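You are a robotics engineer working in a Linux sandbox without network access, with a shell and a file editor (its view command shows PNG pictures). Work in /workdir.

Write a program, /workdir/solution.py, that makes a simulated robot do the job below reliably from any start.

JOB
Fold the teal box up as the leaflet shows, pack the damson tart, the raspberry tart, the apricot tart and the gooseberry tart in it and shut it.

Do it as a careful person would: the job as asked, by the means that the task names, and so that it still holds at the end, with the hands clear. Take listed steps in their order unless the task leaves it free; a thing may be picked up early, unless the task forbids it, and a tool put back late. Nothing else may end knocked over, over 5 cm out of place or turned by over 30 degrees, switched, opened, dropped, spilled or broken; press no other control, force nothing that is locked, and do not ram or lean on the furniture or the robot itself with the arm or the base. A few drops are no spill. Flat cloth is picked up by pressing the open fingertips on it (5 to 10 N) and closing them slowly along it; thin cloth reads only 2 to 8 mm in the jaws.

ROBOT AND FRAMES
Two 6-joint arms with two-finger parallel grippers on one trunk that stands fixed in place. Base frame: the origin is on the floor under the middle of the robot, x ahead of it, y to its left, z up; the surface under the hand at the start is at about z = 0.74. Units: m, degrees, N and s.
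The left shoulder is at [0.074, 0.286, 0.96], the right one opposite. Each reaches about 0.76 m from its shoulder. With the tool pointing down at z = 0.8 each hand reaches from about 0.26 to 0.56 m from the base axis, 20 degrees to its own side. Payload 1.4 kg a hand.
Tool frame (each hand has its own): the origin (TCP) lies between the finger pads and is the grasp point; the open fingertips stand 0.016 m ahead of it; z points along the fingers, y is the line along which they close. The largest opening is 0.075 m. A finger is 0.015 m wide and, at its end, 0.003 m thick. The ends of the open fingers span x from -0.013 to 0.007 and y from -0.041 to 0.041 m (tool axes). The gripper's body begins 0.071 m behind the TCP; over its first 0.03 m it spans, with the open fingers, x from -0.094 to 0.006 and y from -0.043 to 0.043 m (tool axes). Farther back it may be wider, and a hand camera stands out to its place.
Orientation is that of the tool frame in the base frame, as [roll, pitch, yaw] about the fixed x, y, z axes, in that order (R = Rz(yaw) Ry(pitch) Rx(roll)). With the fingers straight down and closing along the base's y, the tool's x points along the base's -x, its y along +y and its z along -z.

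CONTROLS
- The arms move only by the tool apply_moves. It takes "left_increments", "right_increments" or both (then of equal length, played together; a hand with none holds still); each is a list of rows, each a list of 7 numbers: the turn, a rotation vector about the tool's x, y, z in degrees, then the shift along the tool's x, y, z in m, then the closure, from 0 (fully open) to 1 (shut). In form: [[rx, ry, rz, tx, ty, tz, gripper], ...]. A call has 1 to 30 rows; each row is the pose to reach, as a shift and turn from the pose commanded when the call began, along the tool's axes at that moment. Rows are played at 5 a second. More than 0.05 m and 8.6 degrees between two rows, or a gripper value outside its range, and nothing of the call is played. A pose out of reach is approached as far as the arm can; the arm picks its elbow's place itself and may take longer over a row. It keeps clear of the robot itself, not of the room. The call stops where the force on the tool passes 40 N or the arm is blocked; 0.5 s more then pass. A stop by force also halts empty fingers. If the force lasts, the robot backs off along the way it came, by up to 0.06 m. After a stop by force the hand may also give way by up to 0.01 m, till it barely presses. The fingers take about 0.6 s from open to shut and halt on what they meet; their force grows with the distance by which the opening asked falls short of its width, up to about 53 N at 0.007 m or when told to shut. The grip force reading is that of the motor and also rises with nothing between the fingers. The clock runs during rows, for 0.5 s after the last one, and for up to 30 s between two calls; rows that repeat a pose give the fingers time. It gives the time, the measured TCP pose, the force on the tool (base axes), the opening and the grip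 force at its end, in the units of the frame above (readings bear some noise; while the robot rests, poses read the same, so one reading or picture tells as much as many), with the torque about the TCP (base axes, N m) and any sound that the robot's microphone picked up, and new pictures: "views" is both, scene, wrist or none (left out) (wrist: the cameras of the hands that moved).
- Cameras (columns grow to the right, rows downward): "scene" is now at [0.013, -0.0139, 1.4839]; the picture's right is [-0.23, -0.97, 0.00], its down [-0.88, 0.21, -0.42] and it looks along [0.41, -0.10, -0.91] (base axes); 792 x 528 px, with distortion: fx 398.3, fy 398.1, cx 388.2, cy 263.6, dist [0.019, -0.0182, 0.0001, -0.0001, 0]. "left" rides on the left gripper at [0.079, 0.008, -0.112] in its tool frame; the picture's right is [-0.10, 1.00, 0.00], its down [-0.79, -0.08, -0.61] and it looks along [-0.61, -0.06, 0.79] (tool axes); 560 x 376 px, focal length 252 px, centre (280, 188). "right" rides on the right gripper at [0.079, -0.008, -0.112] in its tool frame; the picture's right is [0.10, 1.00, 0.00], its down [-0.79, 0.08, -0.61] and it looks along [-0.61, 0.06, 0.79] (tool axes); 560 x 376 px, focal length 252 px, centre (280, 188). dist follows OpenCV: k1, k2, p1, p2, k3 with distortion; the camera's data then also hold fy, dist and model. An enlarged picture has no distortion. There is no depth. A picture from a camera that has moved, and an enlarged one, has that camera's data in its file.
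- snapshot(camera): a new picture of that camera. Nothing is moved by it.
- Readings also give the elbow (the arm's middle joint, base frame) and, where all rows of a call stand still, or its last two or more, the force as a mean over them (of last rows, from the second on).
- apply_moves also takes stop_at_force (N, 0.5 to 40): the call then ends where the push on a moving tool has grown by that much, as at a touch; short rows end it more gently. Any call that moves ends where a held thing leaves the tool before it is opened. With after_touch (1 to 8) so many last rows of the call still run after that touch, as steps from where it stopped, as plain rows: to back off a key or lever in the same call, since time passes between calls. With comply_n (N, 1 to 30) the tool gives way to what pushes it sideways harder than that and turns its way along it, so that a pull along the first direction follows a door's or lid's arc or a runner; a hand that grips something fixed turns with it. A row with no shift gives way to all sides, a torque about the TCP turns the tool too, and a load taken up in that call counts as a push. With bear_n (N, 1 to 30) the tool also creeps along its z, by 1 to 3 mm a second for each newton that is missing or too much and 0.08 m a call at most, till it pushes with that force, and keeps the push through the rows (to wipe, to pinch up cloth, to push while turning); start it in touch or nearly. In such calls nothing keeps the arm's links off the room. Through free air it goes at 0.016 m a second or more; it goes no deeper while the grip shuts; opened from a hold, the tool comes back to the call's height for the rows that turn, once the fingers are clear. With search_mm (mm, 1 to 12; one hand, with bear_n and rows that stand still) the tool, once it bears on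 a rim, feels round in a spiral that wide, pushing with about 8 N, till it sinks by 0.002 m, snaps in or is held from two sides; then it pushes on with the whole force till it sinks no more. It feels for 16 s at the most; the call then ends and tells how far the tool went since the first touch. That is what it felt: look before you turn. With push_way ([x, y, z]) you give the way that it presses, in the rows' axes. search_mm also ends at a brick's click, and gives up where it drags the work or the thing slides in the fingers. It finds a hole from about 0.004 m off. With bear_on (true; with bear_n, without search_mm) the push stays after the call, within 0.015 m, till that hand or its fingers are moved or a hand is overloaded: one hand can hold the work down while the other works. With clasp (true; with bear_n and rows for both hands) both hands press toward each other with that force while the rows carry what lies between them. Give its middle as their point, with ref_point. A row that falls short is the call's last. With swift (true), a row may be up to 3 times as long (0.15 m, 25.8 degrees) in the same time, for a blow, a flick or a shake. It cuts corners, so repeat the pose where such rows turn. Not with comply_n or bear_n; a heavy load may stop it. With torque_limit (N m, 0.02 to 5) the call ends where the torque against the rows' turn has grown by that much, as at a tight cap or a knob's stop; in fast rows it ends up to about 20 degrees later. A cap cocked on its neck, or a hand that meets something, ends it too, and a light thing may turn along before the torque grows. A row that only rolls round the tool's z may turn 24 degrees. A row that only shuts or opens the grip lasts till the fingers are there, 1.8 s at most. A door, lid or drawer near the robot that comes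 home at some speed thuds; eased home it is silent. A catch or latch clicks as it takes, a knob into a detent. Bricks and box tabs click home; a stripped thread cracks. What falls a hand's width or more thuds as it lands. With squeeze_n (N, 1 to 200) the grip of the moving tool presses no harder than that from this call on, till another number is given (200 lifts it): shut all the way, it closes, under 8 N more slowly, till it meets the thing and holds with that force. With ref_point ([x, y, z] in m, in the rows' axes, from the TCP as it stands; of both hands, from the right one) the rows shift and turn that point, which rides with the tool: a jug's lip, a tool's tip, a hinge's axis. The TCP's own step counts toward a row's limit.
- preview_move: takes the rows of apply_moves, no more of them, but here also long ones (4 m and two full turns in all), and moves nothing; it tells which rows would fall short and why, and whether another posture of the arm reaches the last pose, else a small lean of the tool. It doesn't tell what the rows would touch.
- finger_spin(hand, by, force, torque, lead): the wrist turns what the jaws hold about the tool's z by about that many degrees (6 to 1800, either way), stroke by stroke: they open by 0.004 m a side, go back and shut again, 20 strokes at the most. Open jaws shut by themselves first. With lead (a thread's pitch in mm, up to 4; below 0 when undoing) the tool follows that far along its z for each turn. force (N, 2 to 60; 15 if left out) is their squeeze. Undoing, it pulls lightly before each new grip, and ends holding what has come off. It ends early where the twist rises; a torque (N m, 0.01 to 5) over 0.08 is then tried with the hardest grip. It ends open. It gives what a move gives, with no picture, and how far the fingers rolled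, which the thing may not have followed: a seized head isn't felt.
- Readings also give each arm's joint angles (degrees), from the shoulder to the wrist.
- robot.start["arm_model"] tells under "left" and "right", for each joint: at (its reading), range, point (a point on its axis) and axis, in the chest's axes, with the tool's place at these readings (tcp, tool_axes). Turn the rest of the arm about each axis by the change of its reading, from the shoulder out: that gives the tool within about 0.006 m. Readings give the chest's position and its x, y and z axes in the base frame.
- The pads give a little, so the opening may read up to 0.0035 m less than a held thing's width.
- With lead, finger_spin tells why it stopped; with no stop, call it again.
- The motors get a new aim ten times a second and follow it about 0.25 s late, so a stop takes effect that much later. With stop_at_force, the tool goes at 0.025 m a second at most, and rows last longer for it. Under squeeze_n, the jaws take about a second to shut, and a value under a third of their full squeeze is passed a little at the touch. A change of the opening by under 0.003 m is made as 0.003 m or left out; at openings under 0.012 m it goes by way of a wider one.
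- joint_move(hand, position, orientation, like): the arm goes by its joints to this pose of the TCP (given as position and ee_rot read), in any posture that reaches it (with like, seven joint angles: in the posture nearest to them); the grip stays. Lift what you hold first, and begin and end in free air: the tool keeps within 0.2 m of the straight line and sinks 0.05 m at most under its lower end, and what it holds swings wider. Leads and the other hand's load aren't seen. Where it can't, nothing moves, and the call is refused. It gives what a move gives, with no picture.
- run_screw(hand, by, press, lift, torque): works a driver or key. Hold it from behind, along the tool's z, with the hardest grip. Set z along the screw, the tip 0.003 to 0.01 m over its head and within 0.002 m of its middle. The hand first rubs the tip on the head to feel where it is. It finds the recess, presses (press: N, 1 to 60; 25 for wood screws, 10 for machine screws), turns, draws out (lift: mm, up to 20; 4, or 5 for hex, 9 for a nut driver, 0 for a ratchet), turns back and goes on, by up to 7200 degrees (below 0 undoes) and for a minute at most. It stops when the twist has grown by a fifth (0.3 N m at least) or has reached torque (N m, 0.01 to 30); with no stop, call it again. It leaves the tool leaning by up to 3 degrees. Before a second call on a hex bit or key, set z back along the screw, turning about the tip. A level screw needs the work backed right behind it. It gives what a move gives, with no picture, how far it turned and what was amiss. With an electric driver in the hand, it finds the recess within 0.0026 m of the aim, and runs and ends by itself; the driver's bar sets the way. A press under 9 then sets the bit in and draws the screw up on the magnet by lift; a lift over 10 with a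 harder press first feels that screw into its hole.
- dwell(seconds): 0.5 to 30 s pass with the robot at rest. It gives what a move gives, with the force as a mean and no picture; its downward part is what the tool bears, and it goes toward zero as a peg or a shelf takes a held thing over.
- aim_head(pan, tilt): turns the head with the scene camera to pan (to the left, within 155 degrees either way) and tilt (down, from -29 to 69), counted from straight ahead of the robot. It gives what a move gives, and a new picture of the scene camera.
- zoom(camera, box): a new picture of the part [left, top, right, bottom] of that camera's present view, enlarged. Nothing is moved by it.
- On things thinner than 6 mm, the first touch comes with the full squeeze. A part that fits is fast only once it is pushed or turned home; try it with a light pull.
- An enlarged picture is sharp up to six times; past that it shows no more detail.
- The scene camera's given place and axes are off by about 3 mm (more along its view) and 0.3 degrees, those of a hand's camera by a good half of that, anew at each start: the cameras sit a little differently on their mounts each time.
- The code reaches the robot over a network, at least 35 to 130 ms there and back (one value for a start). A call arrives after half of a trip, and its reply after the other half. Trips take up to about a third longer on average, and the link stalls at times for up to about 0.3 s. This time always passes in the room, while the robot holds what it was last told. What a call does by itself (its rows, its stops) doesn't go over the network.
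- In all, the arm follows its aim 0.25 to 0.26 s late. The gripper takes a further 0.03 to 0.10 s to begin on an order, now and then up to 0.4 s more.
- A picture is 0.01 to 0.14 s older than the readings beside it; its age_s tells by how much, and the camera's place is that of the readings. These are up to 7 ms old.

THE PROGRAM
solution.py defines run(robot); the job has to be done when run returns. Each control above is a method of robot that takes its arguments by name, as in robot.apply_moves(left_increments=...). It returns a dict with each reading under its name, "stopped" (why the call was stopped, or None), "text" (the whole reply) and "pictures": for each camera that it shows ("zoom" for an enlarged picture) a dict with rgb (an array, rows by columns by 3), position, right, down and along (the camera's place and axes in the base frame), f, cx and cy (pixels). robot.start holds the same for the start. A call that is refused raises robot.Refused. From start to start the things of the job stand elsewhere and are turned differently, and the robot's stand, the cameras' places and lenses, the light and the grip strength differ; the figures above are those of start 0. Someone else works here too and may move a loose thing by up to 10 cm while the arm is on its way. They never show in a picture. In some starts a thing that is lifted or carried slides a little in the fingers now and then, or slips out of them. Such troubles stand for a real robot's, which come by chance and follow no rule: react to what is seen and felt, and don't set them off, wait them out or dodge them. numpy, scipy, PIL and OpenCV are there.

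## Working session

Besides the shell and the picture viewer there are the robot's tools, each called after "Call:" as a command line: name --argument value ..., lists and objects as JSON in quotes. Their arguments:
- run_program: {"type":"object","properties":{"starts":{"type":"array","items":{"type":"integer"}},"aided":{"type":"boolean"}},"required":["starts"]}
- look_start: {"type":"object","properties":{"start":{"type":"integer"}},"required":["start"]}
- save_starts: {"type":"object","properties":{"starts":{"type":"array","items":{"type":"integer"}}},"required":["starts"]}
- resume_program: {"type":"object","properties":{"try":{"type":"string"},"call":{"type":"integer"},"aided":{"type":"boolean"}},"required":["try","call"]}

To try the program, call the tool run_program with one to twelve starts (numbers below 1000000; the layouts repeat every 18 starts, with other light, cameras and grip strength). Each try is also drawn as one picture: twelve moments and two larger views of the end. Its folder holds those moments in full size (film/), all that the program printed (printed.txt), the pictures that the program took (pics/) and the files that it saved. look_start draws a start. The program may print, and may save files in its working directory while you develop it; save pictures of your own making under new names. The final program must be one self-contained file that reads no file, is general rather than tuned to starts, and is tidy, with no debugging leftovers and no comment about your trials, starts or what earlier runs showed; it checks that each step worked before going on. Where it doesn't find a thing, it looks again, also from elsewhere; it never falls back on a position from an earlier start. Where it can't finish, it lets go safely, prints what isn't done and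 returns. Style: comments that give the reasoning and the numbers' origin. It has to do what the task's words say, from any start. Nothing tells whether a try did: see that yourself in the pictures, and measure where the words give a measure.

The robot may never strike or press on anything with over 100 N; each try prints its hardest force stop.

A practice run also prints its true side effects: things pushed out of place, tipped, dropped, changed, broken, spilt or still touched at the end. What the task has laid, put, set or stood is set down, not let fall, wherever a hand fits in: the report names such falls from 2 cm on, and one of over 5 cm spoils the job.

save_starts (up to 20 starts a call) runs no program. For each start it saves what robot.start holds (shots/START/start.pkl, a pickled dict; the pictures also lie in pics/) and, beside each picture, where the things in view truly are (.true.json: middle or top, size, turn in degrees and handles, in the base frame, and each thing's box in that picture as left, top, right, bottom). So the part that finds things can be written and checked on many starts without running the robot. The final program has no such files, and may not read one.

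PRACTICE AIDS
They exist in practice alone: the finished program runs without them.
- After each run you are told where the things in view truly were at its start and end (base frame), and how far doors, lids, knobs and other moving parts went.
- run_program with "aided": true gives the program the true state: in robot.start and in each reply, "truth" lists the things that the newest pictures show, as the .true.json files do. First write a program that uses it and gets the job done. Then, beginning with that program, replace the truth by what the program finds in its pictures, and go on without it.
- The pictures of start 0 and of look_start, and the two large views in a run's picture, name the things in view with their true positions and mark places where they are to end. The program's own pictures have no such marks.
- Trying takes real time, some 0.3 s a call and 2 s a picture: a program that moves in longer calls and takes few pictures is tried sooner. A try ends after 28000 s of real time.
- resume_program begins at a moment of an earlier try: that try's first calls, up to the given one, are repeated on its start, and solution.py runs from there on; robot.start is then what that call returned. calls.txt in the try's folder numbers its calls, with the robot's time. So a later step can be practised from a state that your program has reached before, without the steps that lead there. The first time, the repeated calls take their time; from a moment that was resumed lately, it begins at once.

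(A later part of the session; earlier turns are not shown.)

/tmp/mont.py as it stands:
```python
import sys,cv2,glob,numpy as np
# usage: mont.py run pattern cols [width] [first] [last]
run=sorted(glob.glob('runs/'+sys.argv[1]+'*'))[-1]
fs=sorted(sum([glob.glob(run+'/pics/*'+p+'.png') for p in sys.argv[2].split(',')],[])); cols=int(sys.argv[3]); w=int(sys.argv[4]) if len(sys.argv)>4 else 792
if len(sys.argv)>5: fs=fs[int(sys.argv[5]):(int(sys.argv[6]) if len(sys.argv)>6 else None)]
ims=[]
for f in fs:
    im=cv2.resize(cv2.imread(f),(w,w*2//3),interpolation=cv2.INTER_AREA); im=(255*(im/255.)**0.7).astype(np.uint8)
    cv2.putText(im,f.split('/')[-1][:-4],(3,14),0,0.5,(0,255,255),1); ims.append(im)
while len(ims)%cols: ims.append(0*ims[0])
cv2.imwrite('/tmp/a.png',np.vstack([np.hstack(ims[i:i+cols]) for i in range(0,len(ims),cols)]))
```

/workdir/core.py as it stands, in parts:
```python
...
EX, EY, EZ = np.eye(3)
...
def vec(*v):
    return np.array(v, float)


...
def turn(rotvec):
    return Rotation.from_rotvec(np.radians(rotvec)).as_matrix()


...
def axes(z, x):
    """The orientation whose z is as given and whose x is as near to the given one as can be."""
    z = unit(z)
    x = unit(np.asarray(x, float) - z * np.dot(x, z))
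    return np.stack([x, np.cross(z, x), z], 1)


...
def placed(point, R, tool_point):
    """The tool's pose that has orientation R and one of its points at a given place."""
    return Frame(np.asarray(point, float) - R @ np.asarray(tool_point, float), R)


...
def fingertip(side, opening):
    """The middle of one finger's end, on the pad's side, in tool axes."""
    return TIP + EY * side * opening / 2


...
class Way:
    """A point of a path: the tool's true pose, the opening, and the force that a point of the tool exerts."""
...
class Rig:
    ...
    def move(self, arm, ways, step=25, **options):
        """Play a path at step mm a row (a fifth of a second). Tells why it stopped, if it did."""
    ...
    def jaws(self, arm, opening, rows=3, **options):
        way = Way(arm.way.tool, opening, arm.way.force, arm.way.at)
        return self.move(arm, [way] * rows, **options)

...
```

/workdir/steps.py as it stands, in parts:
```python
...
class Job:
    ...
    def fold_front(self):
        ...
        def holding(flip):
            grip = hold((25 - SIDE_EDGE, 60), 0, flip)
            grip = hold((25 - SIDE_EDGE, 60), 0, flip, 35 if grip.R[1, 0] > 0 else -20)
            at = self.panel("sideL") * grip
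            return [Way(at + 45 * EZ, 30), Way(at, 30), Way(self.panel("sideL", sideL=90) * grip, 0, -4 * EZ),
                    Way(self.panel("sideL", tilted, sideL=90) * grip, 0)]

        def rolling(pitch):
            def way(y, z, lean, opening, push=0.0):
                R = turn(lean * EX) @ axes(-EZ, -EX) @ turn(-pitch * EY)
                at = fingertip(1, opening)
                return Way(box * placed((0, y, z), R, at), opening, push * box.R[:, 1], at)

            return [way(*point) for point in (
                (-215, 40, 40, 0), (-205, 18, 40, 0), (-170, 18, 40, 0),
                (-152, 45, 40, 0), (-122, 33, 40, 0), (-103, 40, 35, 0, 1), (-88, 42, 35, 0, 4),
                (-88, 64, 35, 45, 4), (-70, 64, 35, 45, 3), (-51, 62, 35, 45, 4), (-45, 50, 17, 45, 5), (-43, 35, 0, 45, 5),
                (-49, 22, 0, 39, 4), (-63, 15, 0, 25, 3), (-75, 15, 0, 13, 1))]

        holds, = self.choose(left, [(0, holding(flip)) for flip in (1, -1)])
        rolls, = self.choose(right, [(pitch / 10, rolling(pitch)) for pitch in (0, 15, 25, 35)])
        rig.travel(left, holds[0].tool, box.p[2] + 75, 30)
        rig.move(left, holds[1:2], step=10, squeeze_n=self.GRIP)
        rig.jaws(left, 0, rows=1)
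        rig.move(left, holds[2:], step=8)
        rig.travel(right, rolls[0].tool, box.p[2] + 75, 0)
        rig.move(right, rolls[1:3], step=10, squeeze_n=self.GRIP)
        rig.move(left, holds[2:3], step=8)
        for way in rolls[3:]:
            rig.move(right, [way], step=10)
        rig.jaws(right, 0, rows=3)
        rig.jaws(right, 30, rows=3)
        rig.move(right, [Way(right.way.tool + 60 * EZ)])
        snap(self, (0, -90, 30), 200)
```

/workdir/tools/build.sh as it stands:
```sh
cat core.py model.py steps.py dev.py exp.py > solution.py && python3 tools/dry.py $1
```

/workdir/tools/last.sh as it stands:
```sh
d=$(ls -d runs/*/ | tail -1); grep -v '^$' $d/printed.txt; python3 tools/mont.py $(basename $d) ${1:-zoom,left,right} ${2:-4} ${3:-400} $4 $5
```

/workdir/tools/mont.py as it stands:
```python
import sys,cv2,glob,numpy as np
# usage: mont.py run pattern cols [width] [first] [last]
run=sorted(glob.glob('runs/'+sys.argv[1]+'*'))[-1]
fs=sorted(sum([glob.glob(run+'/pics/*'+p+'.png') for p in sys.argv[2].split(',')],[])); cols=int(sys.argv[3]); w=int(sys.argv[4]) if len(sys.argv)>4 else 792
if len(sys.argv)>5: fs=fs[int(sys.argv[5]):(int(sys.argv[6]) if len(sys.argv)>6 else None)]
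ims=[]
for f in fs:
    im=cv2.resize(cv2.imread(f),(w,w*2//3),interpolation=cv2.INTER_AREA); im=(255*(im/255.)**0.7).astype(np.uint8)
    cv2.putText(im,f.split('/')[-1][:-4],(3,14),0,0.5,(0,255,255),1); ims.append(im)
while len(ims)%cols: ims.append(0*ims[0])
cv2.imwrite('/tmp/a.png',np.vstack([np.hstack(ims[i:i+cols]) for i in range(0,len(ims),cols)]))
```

Call:
resume_program --try "034_start2" --call 55 --aided true

```text
start 2: the program ran to its end; ended at 212 s after 26 calls; force stops 0; side effects: sr box inner is still touched; sr box left side is still touched; picture: runs/036_start2/film.png
truly, at the start (base frame, m): teal box middle [0.435, 0.058, 0.741], turned 6.0 degrees; damson tart middle [0.435, -0.321, 0.761], turned -39.0 degrees; teal box inside top [0.435, 0.06, 0.743], turned 6.0 degrees; raspberry tart middle [0.501, -0.374, 0.761], turned -16.0 degrees; apricot tart middle [0.492, -0.251, 0.761], turned 7.0 degrees; gooseberry tart middle [0.557, -0.304, 0.761], turned 30.0 degrees; teal box left side middle [0.33, 0.048, 0.741], turned to 0.0 degrees (shut 90.0, open 0.0); teal box left front ear middle [0.341, -0.064, 0.741], turned to -0.0 degrees (shut 90.0, open 0.0); teal box left back ear middle [0.319, 0.158, 0.741], turned to 0.0 degrees (shut 90.0, open 0.0); teal box front wall middle [0.446, -0.052, 0.741], turned to -0.0 degrees (shut 90.0, open 0.0); teal box back wall middle [0.424, 0.169, 0.741], turned to -0.0 degrees (shut 90.0, open 0.0); cooling board middle [0.496, -0.312, 0.746], turned -39.0 degrees; teal box wall top middle [0.448, -0.079, 0.741], turned to -0.0 degrees (shut 90.0, open 0.0); teal box inner wall middle [0.451, -0.106, 0.741], turned to 0.0 degrees (shut 90.0, open 0.0); teal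 box left lid wing middle [0.319, 0.268, 0.741], turned to 0.0 degrees (shut 90.0, open 0.0); teal box right side middle [0.54, 0.069, 0.741], turned to 0.0 degrees (shut 90.0, open 0.0)
truly, at the end (base frame, m): teal box middle [0.345, 0.246, 0.743], turned -3.0 degrees; damson tart middle [0.435, -0.321, 0.761], turned -39.0 degrees; teal box inside top [0.345, 0.248, 0.744], turned -3.0 degrees; raspberry tart middle [0.501, -0.374, 0.761], turned -16.0 degrees; apricot tart middle [0.492, -0.251, 0.761], turned 7.0 degrees; gooseberry tart middle [0.557, -0.304, 0.761], turned 30.0 degrees; teal box inner wall middle [0.34, 0.167, 0.8], turned to 37.8 degrees (shut 90.0, open 0.0); teal box wall top middle [0.339, 0.142, 0.791], turned to 60.9 degrees (shut 90.0, open 0.0); teal box left back ear middle [0.27, 0.361, 0.765], turned to 1.2 degrees (shut 90.0, open 0.0); teal box front wall middle [0.339, 0.15, 0.766], turned to 65.0 degrees (shut 90.0, open 0.0); teal box left side middle [0.263, 0.251, 0.767], turned to 89.4 degrees (shut 90.0, open 0.0); teal box left front ear middle [0.288, 0.165, 0.768], turned to 87.9 degrees (shut 90.0, open 0.0); teal box right front ear middle [0.396, 0.157, 0.772], turned to 84.1 degrees (shut 90.0, open 0.0); teal box back wall middle [0.351, 0.357, 0.741], turned to 0.8 degrees (shut 90.0, open 0.0); teal box right side middle [0.43, 0.242, 0.767], turned to 81.0 degrees (shut 90.0, open 0.0); teal box left lid wing middle [0.262, 0.471, 0.742], turned to 0.3 degrees (shut 90.0, open 0.0)
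truly, parts that move: teal box left side turns from 90 (shut) to 0 (open) degrees: 0 at the start, 0 to 90.6 on the way, 89.4 at the end; teal box left front ear turns from 90 (shut) to 0 (open) degrees: -0 at the start, -0 to 94.9 on the way, 87.9 at the end; teal box left back ear turns from 90 (shut) to 0 (open) degrees: 0 at the start, 0 to 1.3 on the way, 1.2 at the end; teal box front wall turns from 90 (shut) to 0 (open) degrees: -0 at the start, -0.1 to 90.7 on the way, 65 at the end; teal box back wall turns from 90 (shut) to 0 (open) degrees: -0 at the start, -0.1 to 1.7 on the way, 0.8 at the end; teal box wall top turns from 90 (shut) to 0 (open) degrees: -0 at the start, -0 to 97.4 on the way, 60.9 at the end; teal box inner wall turns from 90 (shut) to 0 (open) degrees: 0 at the start, 0 to 67 on the way, 37.8 at the end; teal box left lid wing turns from 90 (shut) to 0 (open) degrees: 0 at the start, 0 to 0.3 on the way, 0.3 at the end
.] o44.8 g0  
fold_front:r t205 box 347.7 254.4 y-1.1 t0 | top=86 inner=42 sideR=89 fearR=93 fearL=91 | at [ -2.3 -46.8  34.7] e [ 3.  11.7 12.7] F [-1. -3.  6.] o39.7 g2  
fold_front:r t206 box 347.7 254.1 y-1.2 t0 | top=97 inner=59 sideR=90 fearR=92 fearL=90 | at [ -3.1 -61.2  24.2] e [ 2.5 11.   9.2] F [-3. -9.  4.] o23.4 g4  
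fold_front:r t208 box 347.6 254.0 y-1.2 t0 | front=89 top=94 inner=66 fearR=90 | at [ -1.4 -70.4  23.7] e [ 4.5 13.7  8.7] F [ -5. -10.   6.] o20.5 g27  
fold_front:r t209 box 347.6 254.0 y-1.2 t0 | inner=67 | at [ -1.4 -70.3  23.9] e [ 4.5 13.8  8.9] F [-3. -4.  6.] o20.2 g27  
fold_front:r t210 box 347.1 251.8 y-2.0 t0 | inner=61 | at [ -2.2 -68.3  21.6] e [ 2.2 13.7  6.6] F [1. 2. 2.] o30.4 g1  
fold_front:r t212 box 344.8 246.4 y-3.2 t1 | front=65 top=61 inner=38 sideR=81 fearR=84 fearL=88 | at [ -2.1 -84.3  74.6] e [-1.5 -1.2 -0.4] F [ 4. 12. -2.] o30.4 g0  
END t212 box 344.8 246.4 y-3.2 t1 | front=65 top=61 inner=38 sideR=81 fearR=84 sideL=89 fearL=88
```

```bash
cd /workdir && sh tools/last.sh zoom 3 500 | cut -c1-190
```

```text
fold_front:l t175 box 344.0 244.9 y-3.2 t0 | sideR=78 fearR=79 sideL=78 fearL=81 | at [-86.8  61.5  68.7] e [-0.5  1.6 -0.5] F [ 0. -0.  2.] o30.4 g0  
fold_front:l t177 box 344.0 244.9 y-3.2 t0 |  | at [-85.8  61.3  25.1] e [0.5 1.3 0.9] F [ 1. -1.  3.] o30.4 g0  
fold_front:l t179 box 346.4 244.3 y-3.3 t0 |  | at [-88.8  60.5  25.1] e [-0.   0.2  0.9] F [-0. -1.  0.] o2.2 g31  
fold_front:l t182 box 346.8 249.1 y-3.5 t7 | sideL=85 | at [-84.8  61.8  53.9] e [-0.5  1.9 -2. ] F [ 2. -0. -3.] o2.2 g31  
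fold_front:r t188 box 346.8 249.1 y-3.7 t7 |  | at [   0.7 -218.2   38.6] e [ 1.3  1.2 -1.4] F [-1. -1.  5.] o0.0 g42  
fold_front:r t190 box 347.2 250.1 y-3.6 t7 |  | at [  -1.9 -176.8   17.2] e [-0.5 -1.4 -0.8] F [ 1. -4.  2.] o0.0 g43  
fold_front:l t192 box 346.1 247.6 y-3.0 t0 | front=12 top=6 inner=5 sideL=89 | at [-83.6  60.   24.4] e [-0.4  2.5 -0.3] F [-1.  3. 10.] o2.2 g31  
fold_front:r t193 box 346.3 247.9 y-2.8 t0 | front=19 top=11 inner=10 | at [  -3.7 -166.5   35.1] e [ -0.6 -11.4  -9.9] F [ 1. -6. -1.] o0.0 g43  
fold_front:r t195 box 348.3 249.9 y-1.7 t0 | front=15 top=39 inner=21 | at [  -3.3 -139.3   26.8] e [  3.8 -12.2  -6.2] F [-1. -8.  4.] o0.0 g42  
fold_front:r t196 box 348.8 250.9 y-1.2 t0 | top=52 inner=20 | at [  -5.  -134.7   25.6] e [  3.2 -25.6 -14.4] F [ -2. -15.   5.] o0.0 g42  
fold_front:r t197 box 349.6 254.8 y-0.1 t0 | front=11 top=65 inner=15 | at [  -6.3 -132.3   23.7] e [  3.9 -34.5 -18.3] F [ -1. -18.   6.] o0.0 g42  
fold_front:r t199 box 347.1 254.5 y-1.4 t0 | front=72 top=39 inner=9 sideR=76 fearR=84 fearL=89 | at [  -4.5 -100.2   62. ] e [ 1.1 -2.5 -2. ] F [ 4. -0. -4.] o44.5 g0  
fold_front:r t200 box 347.1 254.3 y-1.5 t0 | front=91 top=46 fearR=101 fearL=90 | at [ -7.6 -78.4  65.2] e [-2.7  1.   1.2] F [ -4. -11.   4.] o44.5 g0  
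fold_front:r t201 box 347.7 254.5 y-1.1 t0 | top=58 inner=14 sideR=80 fearR=104 fearL=95 | at [ -5.4 -52.   71.5] e [-0.   8.6  9.5] F [-3. -6.  3.] o44.8 g0  
fold_front:r t202 box 347.7 254.4 y-1.1 t0 | top=71 inner=19 sideR=86 fearR=107 fearL=93 | at [ -5.5 -43.1  60.5] e [-0.4 11.4 10.5] F [-2. -9.  4.] o44.8 g1  
fold_front:r t204 box 347.6 254.3 y-1.1 t0 | top=85 inner=22 sideR=92 fearR=104 | at [ -4.8 -39.5  47.3] e [ 0.1 12.9 12.3] F [ -4. -10.   8.] o44.8 g0  
fold_front:r t205 box 347.7 254.4 y-1.1 t0 | top=86 inner=42 sideR=89 fearR=93 fearL=91 | at [ -2.3 -46.8  34.7] e [ 3.  11.7 12.7] F [-1. -3.  6.] o39.7 g2  
fold_front:r t206 box 347.7 254.1 y-1.2 t0 | top=97 inner=59 sideR=90 fearR=92 fearL=90 | at [ -3.1 -61.2  24.2] e [ 2.5 11.   9.2] F [-3. -9.  4.] o23.4 g4  
fold_front:r t208 box 347.6 254.0 y-1.2 t0 | front=89 top=94 inner=66 fearR=90 | at [ -1.4 -70.4  23.7] e [ 4.5 13.7  8.7] F [ -5. -10.   6.] o20.5 g27  
fold_front:r t209 box 347.6 254.0 y-1.2 t0 | inner=67 | at [ -1.4 -70.3  23.9] e [ 4.5 13.8  8.9] F [-3. -4.  6.] o20.2 g27  
fold_front:r t210 box 347.1 251.8 y-2.0 t0 | inner=61 | at [ -2.2 -68.3  21.6] e [ 2.2 13.7  6.6] F [1. 2. 2.] o30.4 g1  
fold_front:r t212 box 344.8 246.4 y-3.2 t1 | front=65 top=61 inner=38 sideR=81 fearR=84 fearL=88 | at [ -2.1 -84.3  74.6] e [-1.5 -1.2 -0.4] F [ 4. 12. -2.] o30.4 g0  
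END t212 box 344.8 246.4 y-3.2 t1 | front=65 top=61 inner=38 sideR=81 fearR=84 sideL=89 fearL=88
```

```bash
cd /workdir
python3 - <<'E'
s=open('/workdir/steps.py').read()
a=s.index("        def rolling(pitch):"); b=s.index("        holds, =")
s=s[:a]+'''        def rolling(pitch):
            def way(y, z, lean, opening, push=0.0, press=0.0):
                R = turn(lean * EX) @ axes(-EZ, -EX) @ turn(-pitch * EY)
                at = fingertip(1, opening)
                return Way(box * placed((0, y, z), R, at), opening, box.R @ vec(0, push, -press), at)

            return [way(*point) for point in (
                (-215, 40, 40, 0), (-205, 18, 40, 0), (-170, 18, 40, 0),
                (-168, 50, 40, 0, 1, -2), (-150, 70, 40, 0, 3, -2), (-126, 68, 40, 0, 4), (-108, 50, 35, 0, 6), (-88, 42, 35, 0, 8),
                (-88, 64, 35, 45, 5), (-70, 64, 35, 45, 4, 3), (-51, 60, 35, 45, 4, 5), (-45, 48, 17, 45, 4, 6), (-43, 33, 0, 45, 3, 6),
                (-50, 19, 0, 38, 2, 4), (-60, 8, 0, 28, 1, 1), (-74, 8, 0, 14))]

'''+s[b:]
s=s.replace("""        rig.jaws(right, 30, rows=3)
        rig.move(right, [Way(right.way.tool + 60 * EZ)])
""","""        print(rig.reply['text'][-300:]) if rig.clicks else 0
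        rig.jaws(right, 40, rows=3)
        rig.move(right, [Way(right.way.tool + 60 * EZ)])
""")
open('/workdir/steps.py','w').write(s)
E
sh tools/build.sh
```

```text
END t38 box 344.0 244.9 y-3.2 t0 | sideR=78 fearR=79 sideL=78 fearL=81
```

Call:
resume_program --try "034_start2" --call 55 --aided true

```text
start 2: the program ran to its end; ended at 215 s after 27 calls; force stops 0; side effects: sr box inner is still touched; sr box left side is still touched; picture: runs/037_start2/film.png
truly, at the start (base frame, m): teal box middle [0.435, 0.058, 0.741], turned 6.0 degrees; damson tart middle [0.435, -0.321, 0.761], turned -39.0 degrees; teal box inside top [0.435, 0.06, 0.743], turned 6.0 degrees; raspberry tart middle [0.501, -0.374, 0.761], turned -16.0 degrees; apricot tart middle [0.492, -0.251, 0.761], turned 7.0 degrees; gooseberry tart middle [0.557, -0.304, 0.761], turned 30.0 degrees; teal box left side middle [0.33, 0.048, 0.741], turned to 0.0 degrees (shut 90.0, open 0.0); teal box left front ear middle [0.341, -0.064, 0.741], turned to -0.0 degrees (shut 90.0, open 0.0); teal box left back ear middle [0.319, 0.158, 0.741], turned to 0.0 degrees (shut 90.0, open 0.0); teal box front wall middle [0.446, -0.052, 0.741], turned to -0.0 degrees (shut 90.0, open 0.0); teal box back wall middle [0.424, 0.169, 0.741], turned to -0.0 degrees (shut 90.0, open 0.0); cooling board middle [0.496, -0.312, 0.746], turned -39.0 degrees; teal box wall top middle [0.448, -0.079, 0.741], turned to -0.0 degrees (shut 90.0, open 0.0); teal box inner wall middle [0.451, -0.106, 0.741], turned to 0.0 degrees (shut 90.0, open 0.0); teal box left lid wing middle [0.319, 0.268, 0.741], turned to 0.0 degrees (shut 90.0, open 0.0); teal box right side middle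 [0.54, 0.069, 0.741], turned to 0.0 degrees (shut 90.0, open 0.0)
truly, at the end (base frame, m): teal box middle [0.351, 0.253, 0.741], turned -2.0 degrees; damson tart middle [0.435, -0.321, 0.761], turned -39.0 degrees; teal box inside top [0.351, 0.255, 0.743], turned -2.0 degrees; raspberry tart middle [0.501, -0.374, 0.761], turned -16.0 degrees; apricot tart middle [0.492, -0.251, 0.761], turned 7.0 degrees; gooseberry tart middle [0.557, -0.304, 0.761], turned 30.0 degrees; teal box wall top middle [0.348, 0.169, 0.792], turned to 47.6 degrees (shut 90.0, open 0.0); teal box inner wall middle [0.349, 0.188, 0.81], turned to -0.1 degrees (shut 90.0, open 0.0); teal box left back ear middle [0.273, 0.366, 0.765], turned to 1.4 degrees (shut 90.0, open 0.0); teal box front wall middle [0.348, 0.166, 0.766], turned to 89.3 degrees (shut 90.0, open 0.0); teal box left side middle [0.269, 0.256, 0.766], turned to 89.3 degrees (shut 90.0, open 0.0); teal box left front ear middle [0.296, 0.172, 0.766], turned to 89.6 degrees (shut 90.0, open 0.0); teal box right front ear middle [0.405, 0.171, 0.77], turned to 95.3 degrees (shut 90.0, open 0.0); teal box back wall middle [0.354, 0.364, 0.742], turned to 0.0 degrees (shut 90.0, open 0.0); teal box right side middle [0.436, 0.251, 0.765], turned to 80.2 degrees (shut 90.0, open 0.0); teal box left lid wing middle [0.262, 0.475, 0.742], turned to 0.2 degrees (shut 90.0, open 0.0)
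truly, parts that move: teal box left side turns from 90 (shut) to 0 (open) degrees: 0 at the start, 0 to 91.2 on the way, 89.3 at the end; teal box left front ear turns from 90 (shut) to 0 (open) degrees: -0 at the start, -0 to 148.3 on the way, 89.6 at the end; teal box left back ear turns from 90 (shut) to 0 (open) degrees: 0 at the start, 0 to 2.6 on the way, 1.4 at the end; teal box front wall turns from 90 (shut) to 0 (open) degrees: -0 at the start, -0.2 to 92.4 on the way, 89.3 at the end; teal box back wall turns from 90 (shut) to 0 (open) degrees: -0 at the start, -0.1 to 1.7 on the way, 0 at the end; teal box wall top turns from 90 (shut) to 0 (open) degrees: -0 at the start, -0 to 82.6 on the way, 47.6 at the end; teal box inner wall turns from 90 (shut) to 0 (open) degrees: 0 at the start, -2.6 to 8.4 on the way, -0.1 at the end; teal box left lid wing turns from 90 (shut) to 0 (open) degrees: 0 at the start, 0 to 0.2 on the way, 0.2 at the end
7] e [ 21.8 -14.8  21.7] F [ -2. -11.  23.] o43.8 g0  
fold_front:r t208 box 360.3 264.3 y4.5 t0 | top=81 sideR=85 fearL=121 | at [ 10.3 -76.7  52.8] e [34.8 -9.  33.8] F [-1. -7. 25.] o36.5 g0  
fold_front:r t209 box 360.2 264.4 y4.5 t0 | top=82 fearL=116 | at [ 15.4 -79.3  51.3] e [41.1 -1.7 43.3] F [ 0. -3. 25.] o27.8 g0  
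fold_front:r t210 box 360.2 264.4 y4.5 t0 | fearL=110 | at [ 17.2 -82.5  51.2] e [44.6  9.  43.2] F [ 1. -1. 24.] o14.1 g0  
fold_front:r t212 box 360.1 264.1 y4.2 t0 | top=48 sideR=82 fearR=97 fearL=93 | at [ 16.1 -82.3  49.8] e [43.1  9.1 41.8] F [ 2. -1. 23.] o0.0 g31  
fold_front:r t213 box 360.1 264.1 y4.3 t0 | top=52 fearR=99 fearL=110 | at [ 12.  -99.6  48.8] e [39.  -8.3 40.8] F [-1. -6. 26.] o39.4 g0  
fold_front:r t215 box 350.7 253.5 y-1.7 t0 | front=89 top=48 sideR=80 fearR=95 sideL=89 fearL=90 | at [ -3.1 -98.6  69.3] e [ 5.3 -8.8  1.3] F [ 4.  1. -2.] o40.0 g0  
END t215 box 350.7 253.5 y-1.7 t0 | front=89 top=48 sideR=80 fearR=95 sideL=89 fearL=90
```

```bash
cd /workdir && sh tools/last.sh zoom 3 500 | cut -c1-190 | tail -n +7
```

```text
fold_front:l t192 box 346.0 247.8 y-3.0 t0 | front=11 top=6 inner=5 sideL=89 | at [-83.7  60.   24.9] e [-0.6  2.7  0.2] F [1. 5. 7.] o2.2 g31  
fold_front:r t194 box 346.0 246.6 y-3.0 t0 | front=25 top=8 inner=7 | at [  -2.4 -168.1   50.8] e [-0.   1.7  0.8] F [ 2.  1. -1.] o0.0 g43  
fold_front:r t195 box 346.2 247.1 y-2.8 t1 | front=42 top=9 inner=8 fearL=86 | at [  -3.1 -146.4   76.8] e [-0.1  5.9  6.8] F [-0. -2. -4.] o0.0 g42  
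fold_front:r t196 box 346.6 247.1 y-2.7 t0 | front=59 top=6 inner=5 sideR=77 fearR=80 fearL=87 | at [  -6.6 -122.6   71.8] e [-3.1  5.7  3.8] F [-2. -6.  1.] o0.0 g42  
fold_front:r t198 box 346.9 247.6 y-2.4 t0 | front=81 top=3 sideR=76 fearR=87 fearL=89 | at [ -9.1 -97.   61.6] e [-4.9 13.9 11.6] F [-1. -7.  3.] o0.0 g42  
fold_front:r t199 box 352.9 254.8 y0.7 t0 | front=92 top=9 fearR=95 fearL=117 | at [-11.8 -84.5  61.5] e [ 3.1 13.1 19.5] F [ -4. -18.  12.] o0.0 g43  
fold_front:r t200 box 348.6 251.7 y-1.8 t2 | front=90 top=2 fearR=90 sideL=91 fearL=90 | at [-10.3 -88.9  66.2] e [-3.9  6.   2.2] F [ 2.  2. -2.] o44.5 g0  
fold_front:r t201 box 351.9 254.5 y-0.2 t0 | front=92 top=8 fearR=95 sideL=89 fearL=115 | at [-11.2 -85.6  61.5] e [ 0.3 -6.1 -2.5] F [ -5. -16.  12.] o44.2 g0  
fold_front:r t203 box 360.1 264.2 y4.5 t0 | top=13 fearR=96 fearL=122 bearL=3 | at [-13.5 -83.5  60.4] e [ 10.9 -15.    0.4] F [ -7. -21.  18.] o44.2 g0  
fold_front:r t204 box 360.3 264.3 y4.5 t0 | top=62 sideR=79 fearR=109 fearL=148 | at [ -7.3 -76.9  57.3] e [ 16.5 -14.2   9.3] F [ -3. -14.  18.] o44.2 g0  
fold_front:r t206 box 360.3 264.3 y4.4 t0 | top=77 inner=-2 sideR=84 fearR=113 fearL=134 | at [ -1.6 -75.5  54.7] e [ 21.8 -14.8  21.7] F [ -2. -11.  23.] o43.8 g0  
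fold_front:r t208 box 360.3 264.3 y4.5 t0 | top=81 sideR=85 fearL=121 | at [ 10.3 -76.7  52.8] e [34.8 -9.  33.8] F [-1. -7. 25.] o36.5 g0  
fold_front:r t209 box 360.2 264.4 y4.5 t0 | top=82 fearL=116 | at [ 15.4 -79.3  51.3] e [41.1 -1.7 43.3] F [ 0. -3. 25.] o27.8 g0  
fold_front:r t210 box 360.2 264.4 y4.5 t0 | fearL=110 | at [ 17.2 -82.5  51.2] e [44.6  9.  43.2] F [ 1. -1. 24.] o14.1 g0  
fold_front:r t212 box 360.1 264.1 y4.2 t0 | top=48 sideR=82 fearR=97 fearL=93 | at [ 16.1 -82.3  49.8] e [43.1  9.1 41.8] F [ 2. -1. 23.] o0.0 g31  
fold_front:r t213 box 360.1 264.1 y4.3 t0 | top=52 fearR=99 fearL=110 | at [ 12.  -99.6  48.8] e [39.  -8.3 40.8] F [-1. -6. 26.] o39.4 g0  
fold_front:r t215 box 350.7 253.5 y-1.7 t0 | front=89 top=48 sideR=80 fearR=95 sideL=89 fearL=90 | at [ -3.1 -98.6  69.3] e [ 5.3 -8.8  1.3] F [ 4.  1. -2.] o40.0 g0  
END t215 box 350.7 253.5 y-1.7 t0 | front=89 top=48 sideR=80 fearR=95 sideL=89 fearL=90
```

```bash
cd /workdir
python3 - <<'E'
s=open('/workdir/steps.py').read()
a=s.index("                (-215, 40, 40, 0), (-205"); b=s.index("        holds, =")
s=s[:a]+'''                (-215, 40, 40, 0), (-205, 18, 40, 0), (-170, 18, 40, 0),
                (-168, 50, 40, 0, 0, -1), (-148, 70, 40, 0, 1, -1), (-120, 76, 40, 0, 2), (-90, 80, 35, 45, 3),
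                (-70, 79, 35, 45, 4, 2), (-55, 69, 35, 45, 4, 4), (-46, 50, 17, 45, 3, 5), (-44, 33, 0, 45, 2, 5),
                (-50, 19, 0, 38, 1, 3), (-60, 8, 0, 28, 0, 1), (-74, 8, 0, 14))]

'''+s[b:]
s=s.replace('''* grip, 0, -4 * EZ),''','''* grip, 0, -12 * EZ),''')
open('/workdir/steps.py','w').write(s)
E
sh tools/build.sh
```

```text
END t36 box 344.0 244.9 y-3.2 t0 | sideR=78 fearR=79 sideL=78 fearL=81
```

Call:
resume_program --try "034_start2" --call 55 --aided true

```text
start 2: the program ran to its end; ended at 211 s after 25 calls; force stops 0; side effects: sr box left side is still touched; picture: runs/038_start2/film.png
truly, at the start (base frame, m): teal box middle [0.435, 0.058, 0.741], turned 6.0 degrees; damson tart middle [0.435, -0.321, 0.761], turned -39.0 degrees; teal box inside top [0.435, 0.06, 0.743], turned 6.0 degrees; raspberry tart middle [0.501, -0.374, 0.761], turned -16.0 degrees; apricot tart middle [0.492, -0.251, 0.761], turned 7.0 degrees; gooseberry tart middle [0.557, -0.304, 0.761], turned 30.0 degrees; teal box left side middle [0.33, 0.048, 0.741], turned to 0.0 degrees (shut 90.0, open 0.0); teal box left front ear middle [0.341, -0.064, 0.741], turned to -0.0 degrees (shut 90.0, open 0.0); teal box left back ear middle [0.319, 0.158, 0.741], turned to 0.0 degrees (shut 90.0, open 0.0); teal box front wall middle [0.446, -0.052, 0.741], turned to -0.0 degrees (shut 90.0, open 0.0); teal box back wall middle [0.424, 0.169, 0.741], turned to -0.0 degrees (shut 90.0, open 0.0); cooling board middle [0.496, -0.312, 0.746], turned -39.0 degrees; teal box wall top middle [0.448, -0.079, 0.741], turned to -0.0 degrees (shut 90.0, open 0.0); teal box inner wall middle [0.451, -0.106, 0.741], turned to 0.0 degrees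 (shut 90.0, open 0.0); teal box left lid wing middle [0.319, 0.268, 0.741], turned to 0.0 degrees (shut 90.0, open 0.0); teal box right side middle [0.54, 0.069, 0.741], turned to 0.0 degrees (shut 90.0, open 0.0)
truly, at the end (base frame, m): teal box middle [0.345, 0.252, 0.742], turned -3.0 degrees; damson tart middle [0.435, -0.321, 0.761], turned -39.0 degrees; teal box inside top [0.345, 0.254, 0.743], turned -3.0 degrees; raspberry tart middle [0.501, -0.374, 0.761], turned -16.0 degrees; apricot tart middle [0.492, -0.251, 0.761], turned 7.0 degrees; gooseberry tart middle [0.557, -0.304, 0.761], turned 30.0 degrees; teal box left back ear middle [0.27, 0.367, 0.765], turned to 0.1 degrees (shut 90.0, open 0.0); teal box left side middle [0.264, 0.257, 0.766], turned to 89.8 degrees (shut 90.0, open 0.0); teal box left front ear middle [0.288, 0.169, 0.766], turned to 83.3 degrees (shut 90.0, open 0.0); teal box front wall middle [0.339, 0.142, 0.742], turned to -0.0 degrees (shut 90.0, open 0.0); teal box right front ear middle [0.398, 0.16, 0.771], turned to 78.7 degrees (shut 90.0, open 0.0); teal box wall top middle [0.337, 0.114, 0.742], turned to 0.0 degrees (shut 90.0, open 0.0); teal box inner wall middle [0.336, 0.087, 0.742], turned to 0.1 degrees (shut 90.0, open 0.0); teal box back wall middle [0.351, 0.363, 0.742], turned to 0.0 degrees (shut 90.0, open 0.0); teal box right side middle [0.431, 0.247, 0.765], turned to 78.4 degrees (shut 90.0, open 0.0); teal box left lid wing middle [0.262, 0.477, 0.742], turned to 0.2 degrees (shut 90.0, open 0.0)
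truly, parts that move: teal box left side turns from 90 (shut) to 0 (open) degrees: 0 at the start, 0 to 90.2 on the way, 89.8 at the end; teal box left front ear turns from 90 (shut) to 0 (open) degrees: -0 at the start, -0 to 85.1 on the way, 83.3 at the end; teal box left back ear turns from 90 (shut) to 0 (open) degrees: 0 at the start, 0 to 0.1 on the way, 0.1 at the end; teal box front wall turns from 90 (shut) to 0 (open) degrees: -0 at the start, -0 to 7.8 on the way, -0 at the end; teal box back wall turns from 90 (shut) to 0 (open) degrees: -0 at the start, -0.1 to 1.8 on the way, 0 at the end; teal box wall top turns from 90 (shut) to 0 (open) degrees: -0 at the start, -0 to 4.2 on the way, 0 at the end; teal box inner wall turns from 90 (shut) to 0 (open) degrees: 0 at the start, 0 to 3.5 on the way, 0.1 at the end; teal box left lid wing turns from 90 (shut) to 0 (open) degrees: 0 at the start, 0 to 0.2 on the way, 0.2 at the end
ox 344.9 253.6 y-3.2 t0 |  | at [-10.2 -53.1  42.9] e [-9.8  1.6 -7.1] F [ -2. -10.   1.] o45.4 g0  
fold_front:r t203 box 344.9 253.2 y-3.3 t0 |  | at [ -8.8 -49.7  26. ] e [-8.5  2.6 -7. ] F [-2. -9.  1.] o45.4 g0  
fold_front:r t204 box 344.9 253.2 y-3.3 t0 |  | at [ -5.1 -57.4  14.6] e [-4.8  0.8 -4.4] F [-2. -4.  3.] o38.1 g0  
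fold_front:r t205 box 344.9 253.2 y-3.3 t0 |  | at [ -4.1 -64.   11.3] e [-3.8  4.3  3.3] F [-0.  9.  7.] o28.2 g0  
fold_front:r t207 box 345.0 253.0 y-3.2 t0 |  | at [ -1.9 -76.5  11.8] e [-1.5  5.6  3.8] F [-0.  6.  3.] o14.4 g0  
fold_front:r t208 box 345.0 252.7 y-3.2 t0 | fearL=85 | at [ -0.3 -79.   11.5] e [0.2 2.9 3.5] F [-3. -5.  3.] o0.0 g33  
fold_front:r t210 box 345.0 252.2 y-3.3 t0 | fearL=83 | at [  0.8 -73.4  12.4] e [1.2 7.9 4.4] F [1. 3. 2.] o40.0 g0  
fold_front:r t211 box 345.0 252.2 y-3.3 t0 |  | at [ -2.5 -89.6  64.3] e [-2.  -1.3 -3.7] F [-1. -3. -2.] o40.0 g0  
END t211 box 345.0 252.2 y-3.3 t0 | sideR=78 fearR=79 sideL=90 fearL=83
```

```bash
cd /workdir && sh tools/last.sh zoom 3 500 | cut -c1-190 | tail -n +7
```

```text
fold_front:l t192 box 345.1 255.6 y-3.2 t0 | front=8 top=4 inner=4 sideL=90 | at [-85.2  58.3  22.5] e [-3.2  9.2 -2.2] F [-4.  8. 23.] o2.2 g31  
fold_front:r t194 box 345.2 255.1 y-3.4 t0 |  | at [   0.7 -178.4   51. ] e [ 0.7 -0.1  1. ] F [ 3.  1. -5.] o0.0 g43  
fold_front:r t195 box 345.2 255.0 y-3.4 t0 |  | at [   0.5 -153.9   75.6] e [0.6 4.2 5.6] F [ 2.  2. -1.] o0.0 g42  
fold_front:r t196 box 345.1 254.6 y-3.2 t0 |  | at [  -2.8 -124.    81.7] e [-2.4  5.8  5.7] F [-2. -3.  0.] o0.0 g43  
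fold_front:r t198 box 345.2 254.3 y-3.3 t0 |  | at [ -5.7 -92.3  88.3] e [-5.4  7.2  8.3] F [-2. -4.  1.] o45.4 g0  
fold_front:r t199 box 345.2 254.2 y-3.3 t0 |  | at [ -7.7 -72.   82.5] e [-7.3  7.3  3.5] F [-2. -6.  1.] o45.4 g0  
fold_front:r t200 box 345.2 254.0 y-3.3 t0 |  | at [-10.2 -62.8  65.2] e [-9.8  1.4 -3.8] F [-1. -4.  2.] o45.4 g0  
fold_front:r t202 box 344.9 253.6 y-3.2 t0 |  | at [-10.2 -53.1  42.9] e [-9.8  1.6 -7.1] F [ -2. -10.   1.] o45.4 g0  
fold_front:r t203 box 344.9 253.2 y-3.3 t0 |  | at [ -8.8 -49.7  26. ] e [-8.5  2.6 -7. ] F [-2. -9.  1.] o45.4 g0  
fold_front:r t204 box 344.9 253.2 y-3.3 t0 |  | at [ -5.1 -57.4  14.6] e [-4.8  0.8 -4.4] F [-2. -4.  3.] o38.1 g0  
fold_front:r t205 box 344.9 253.2 y-3.3 t0 |  | at [ -4.1 -64.   11.3] e [-3.8  4.3  3.3] F [-0.  9.  7.] o28.2 g0  
fold_front:r t207 box 345.0 253.0 y-3.2 t0 |  | at [ -1.9 -76.5  11.8] e [-1.5  5.6  3.8] F [-0.  6.  3.] o14.4 g0  
fold_front:r t208 box 345.0 252.7 y-3.2 t0 | fearL=85 | at [ -0.3 -79.   11.5] e [0.2 2.9 3.5] F [-3. -5.  3.] o0.0 g33  
fold_front:r t210 box 345.0 252.2 y-3.3 t0 | fearL=83 | at [  0.8 -73.4  12.4] e [1.2 7.9 4.4] F [1. 3. 2.] o40.0 g0  
fold_front:r t211 box 345.0 252.2 y-3.3 t0 |  | at [ -2.5 -89.6  64.3] e [-2.  -1.3 -3.7] F [-1. -3. -2.] o40.0 g0  
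END t211 box 345.0 252.2 y-3.3 t0 | sideR=78 fearR=79 sideL=90 fearL=83
```

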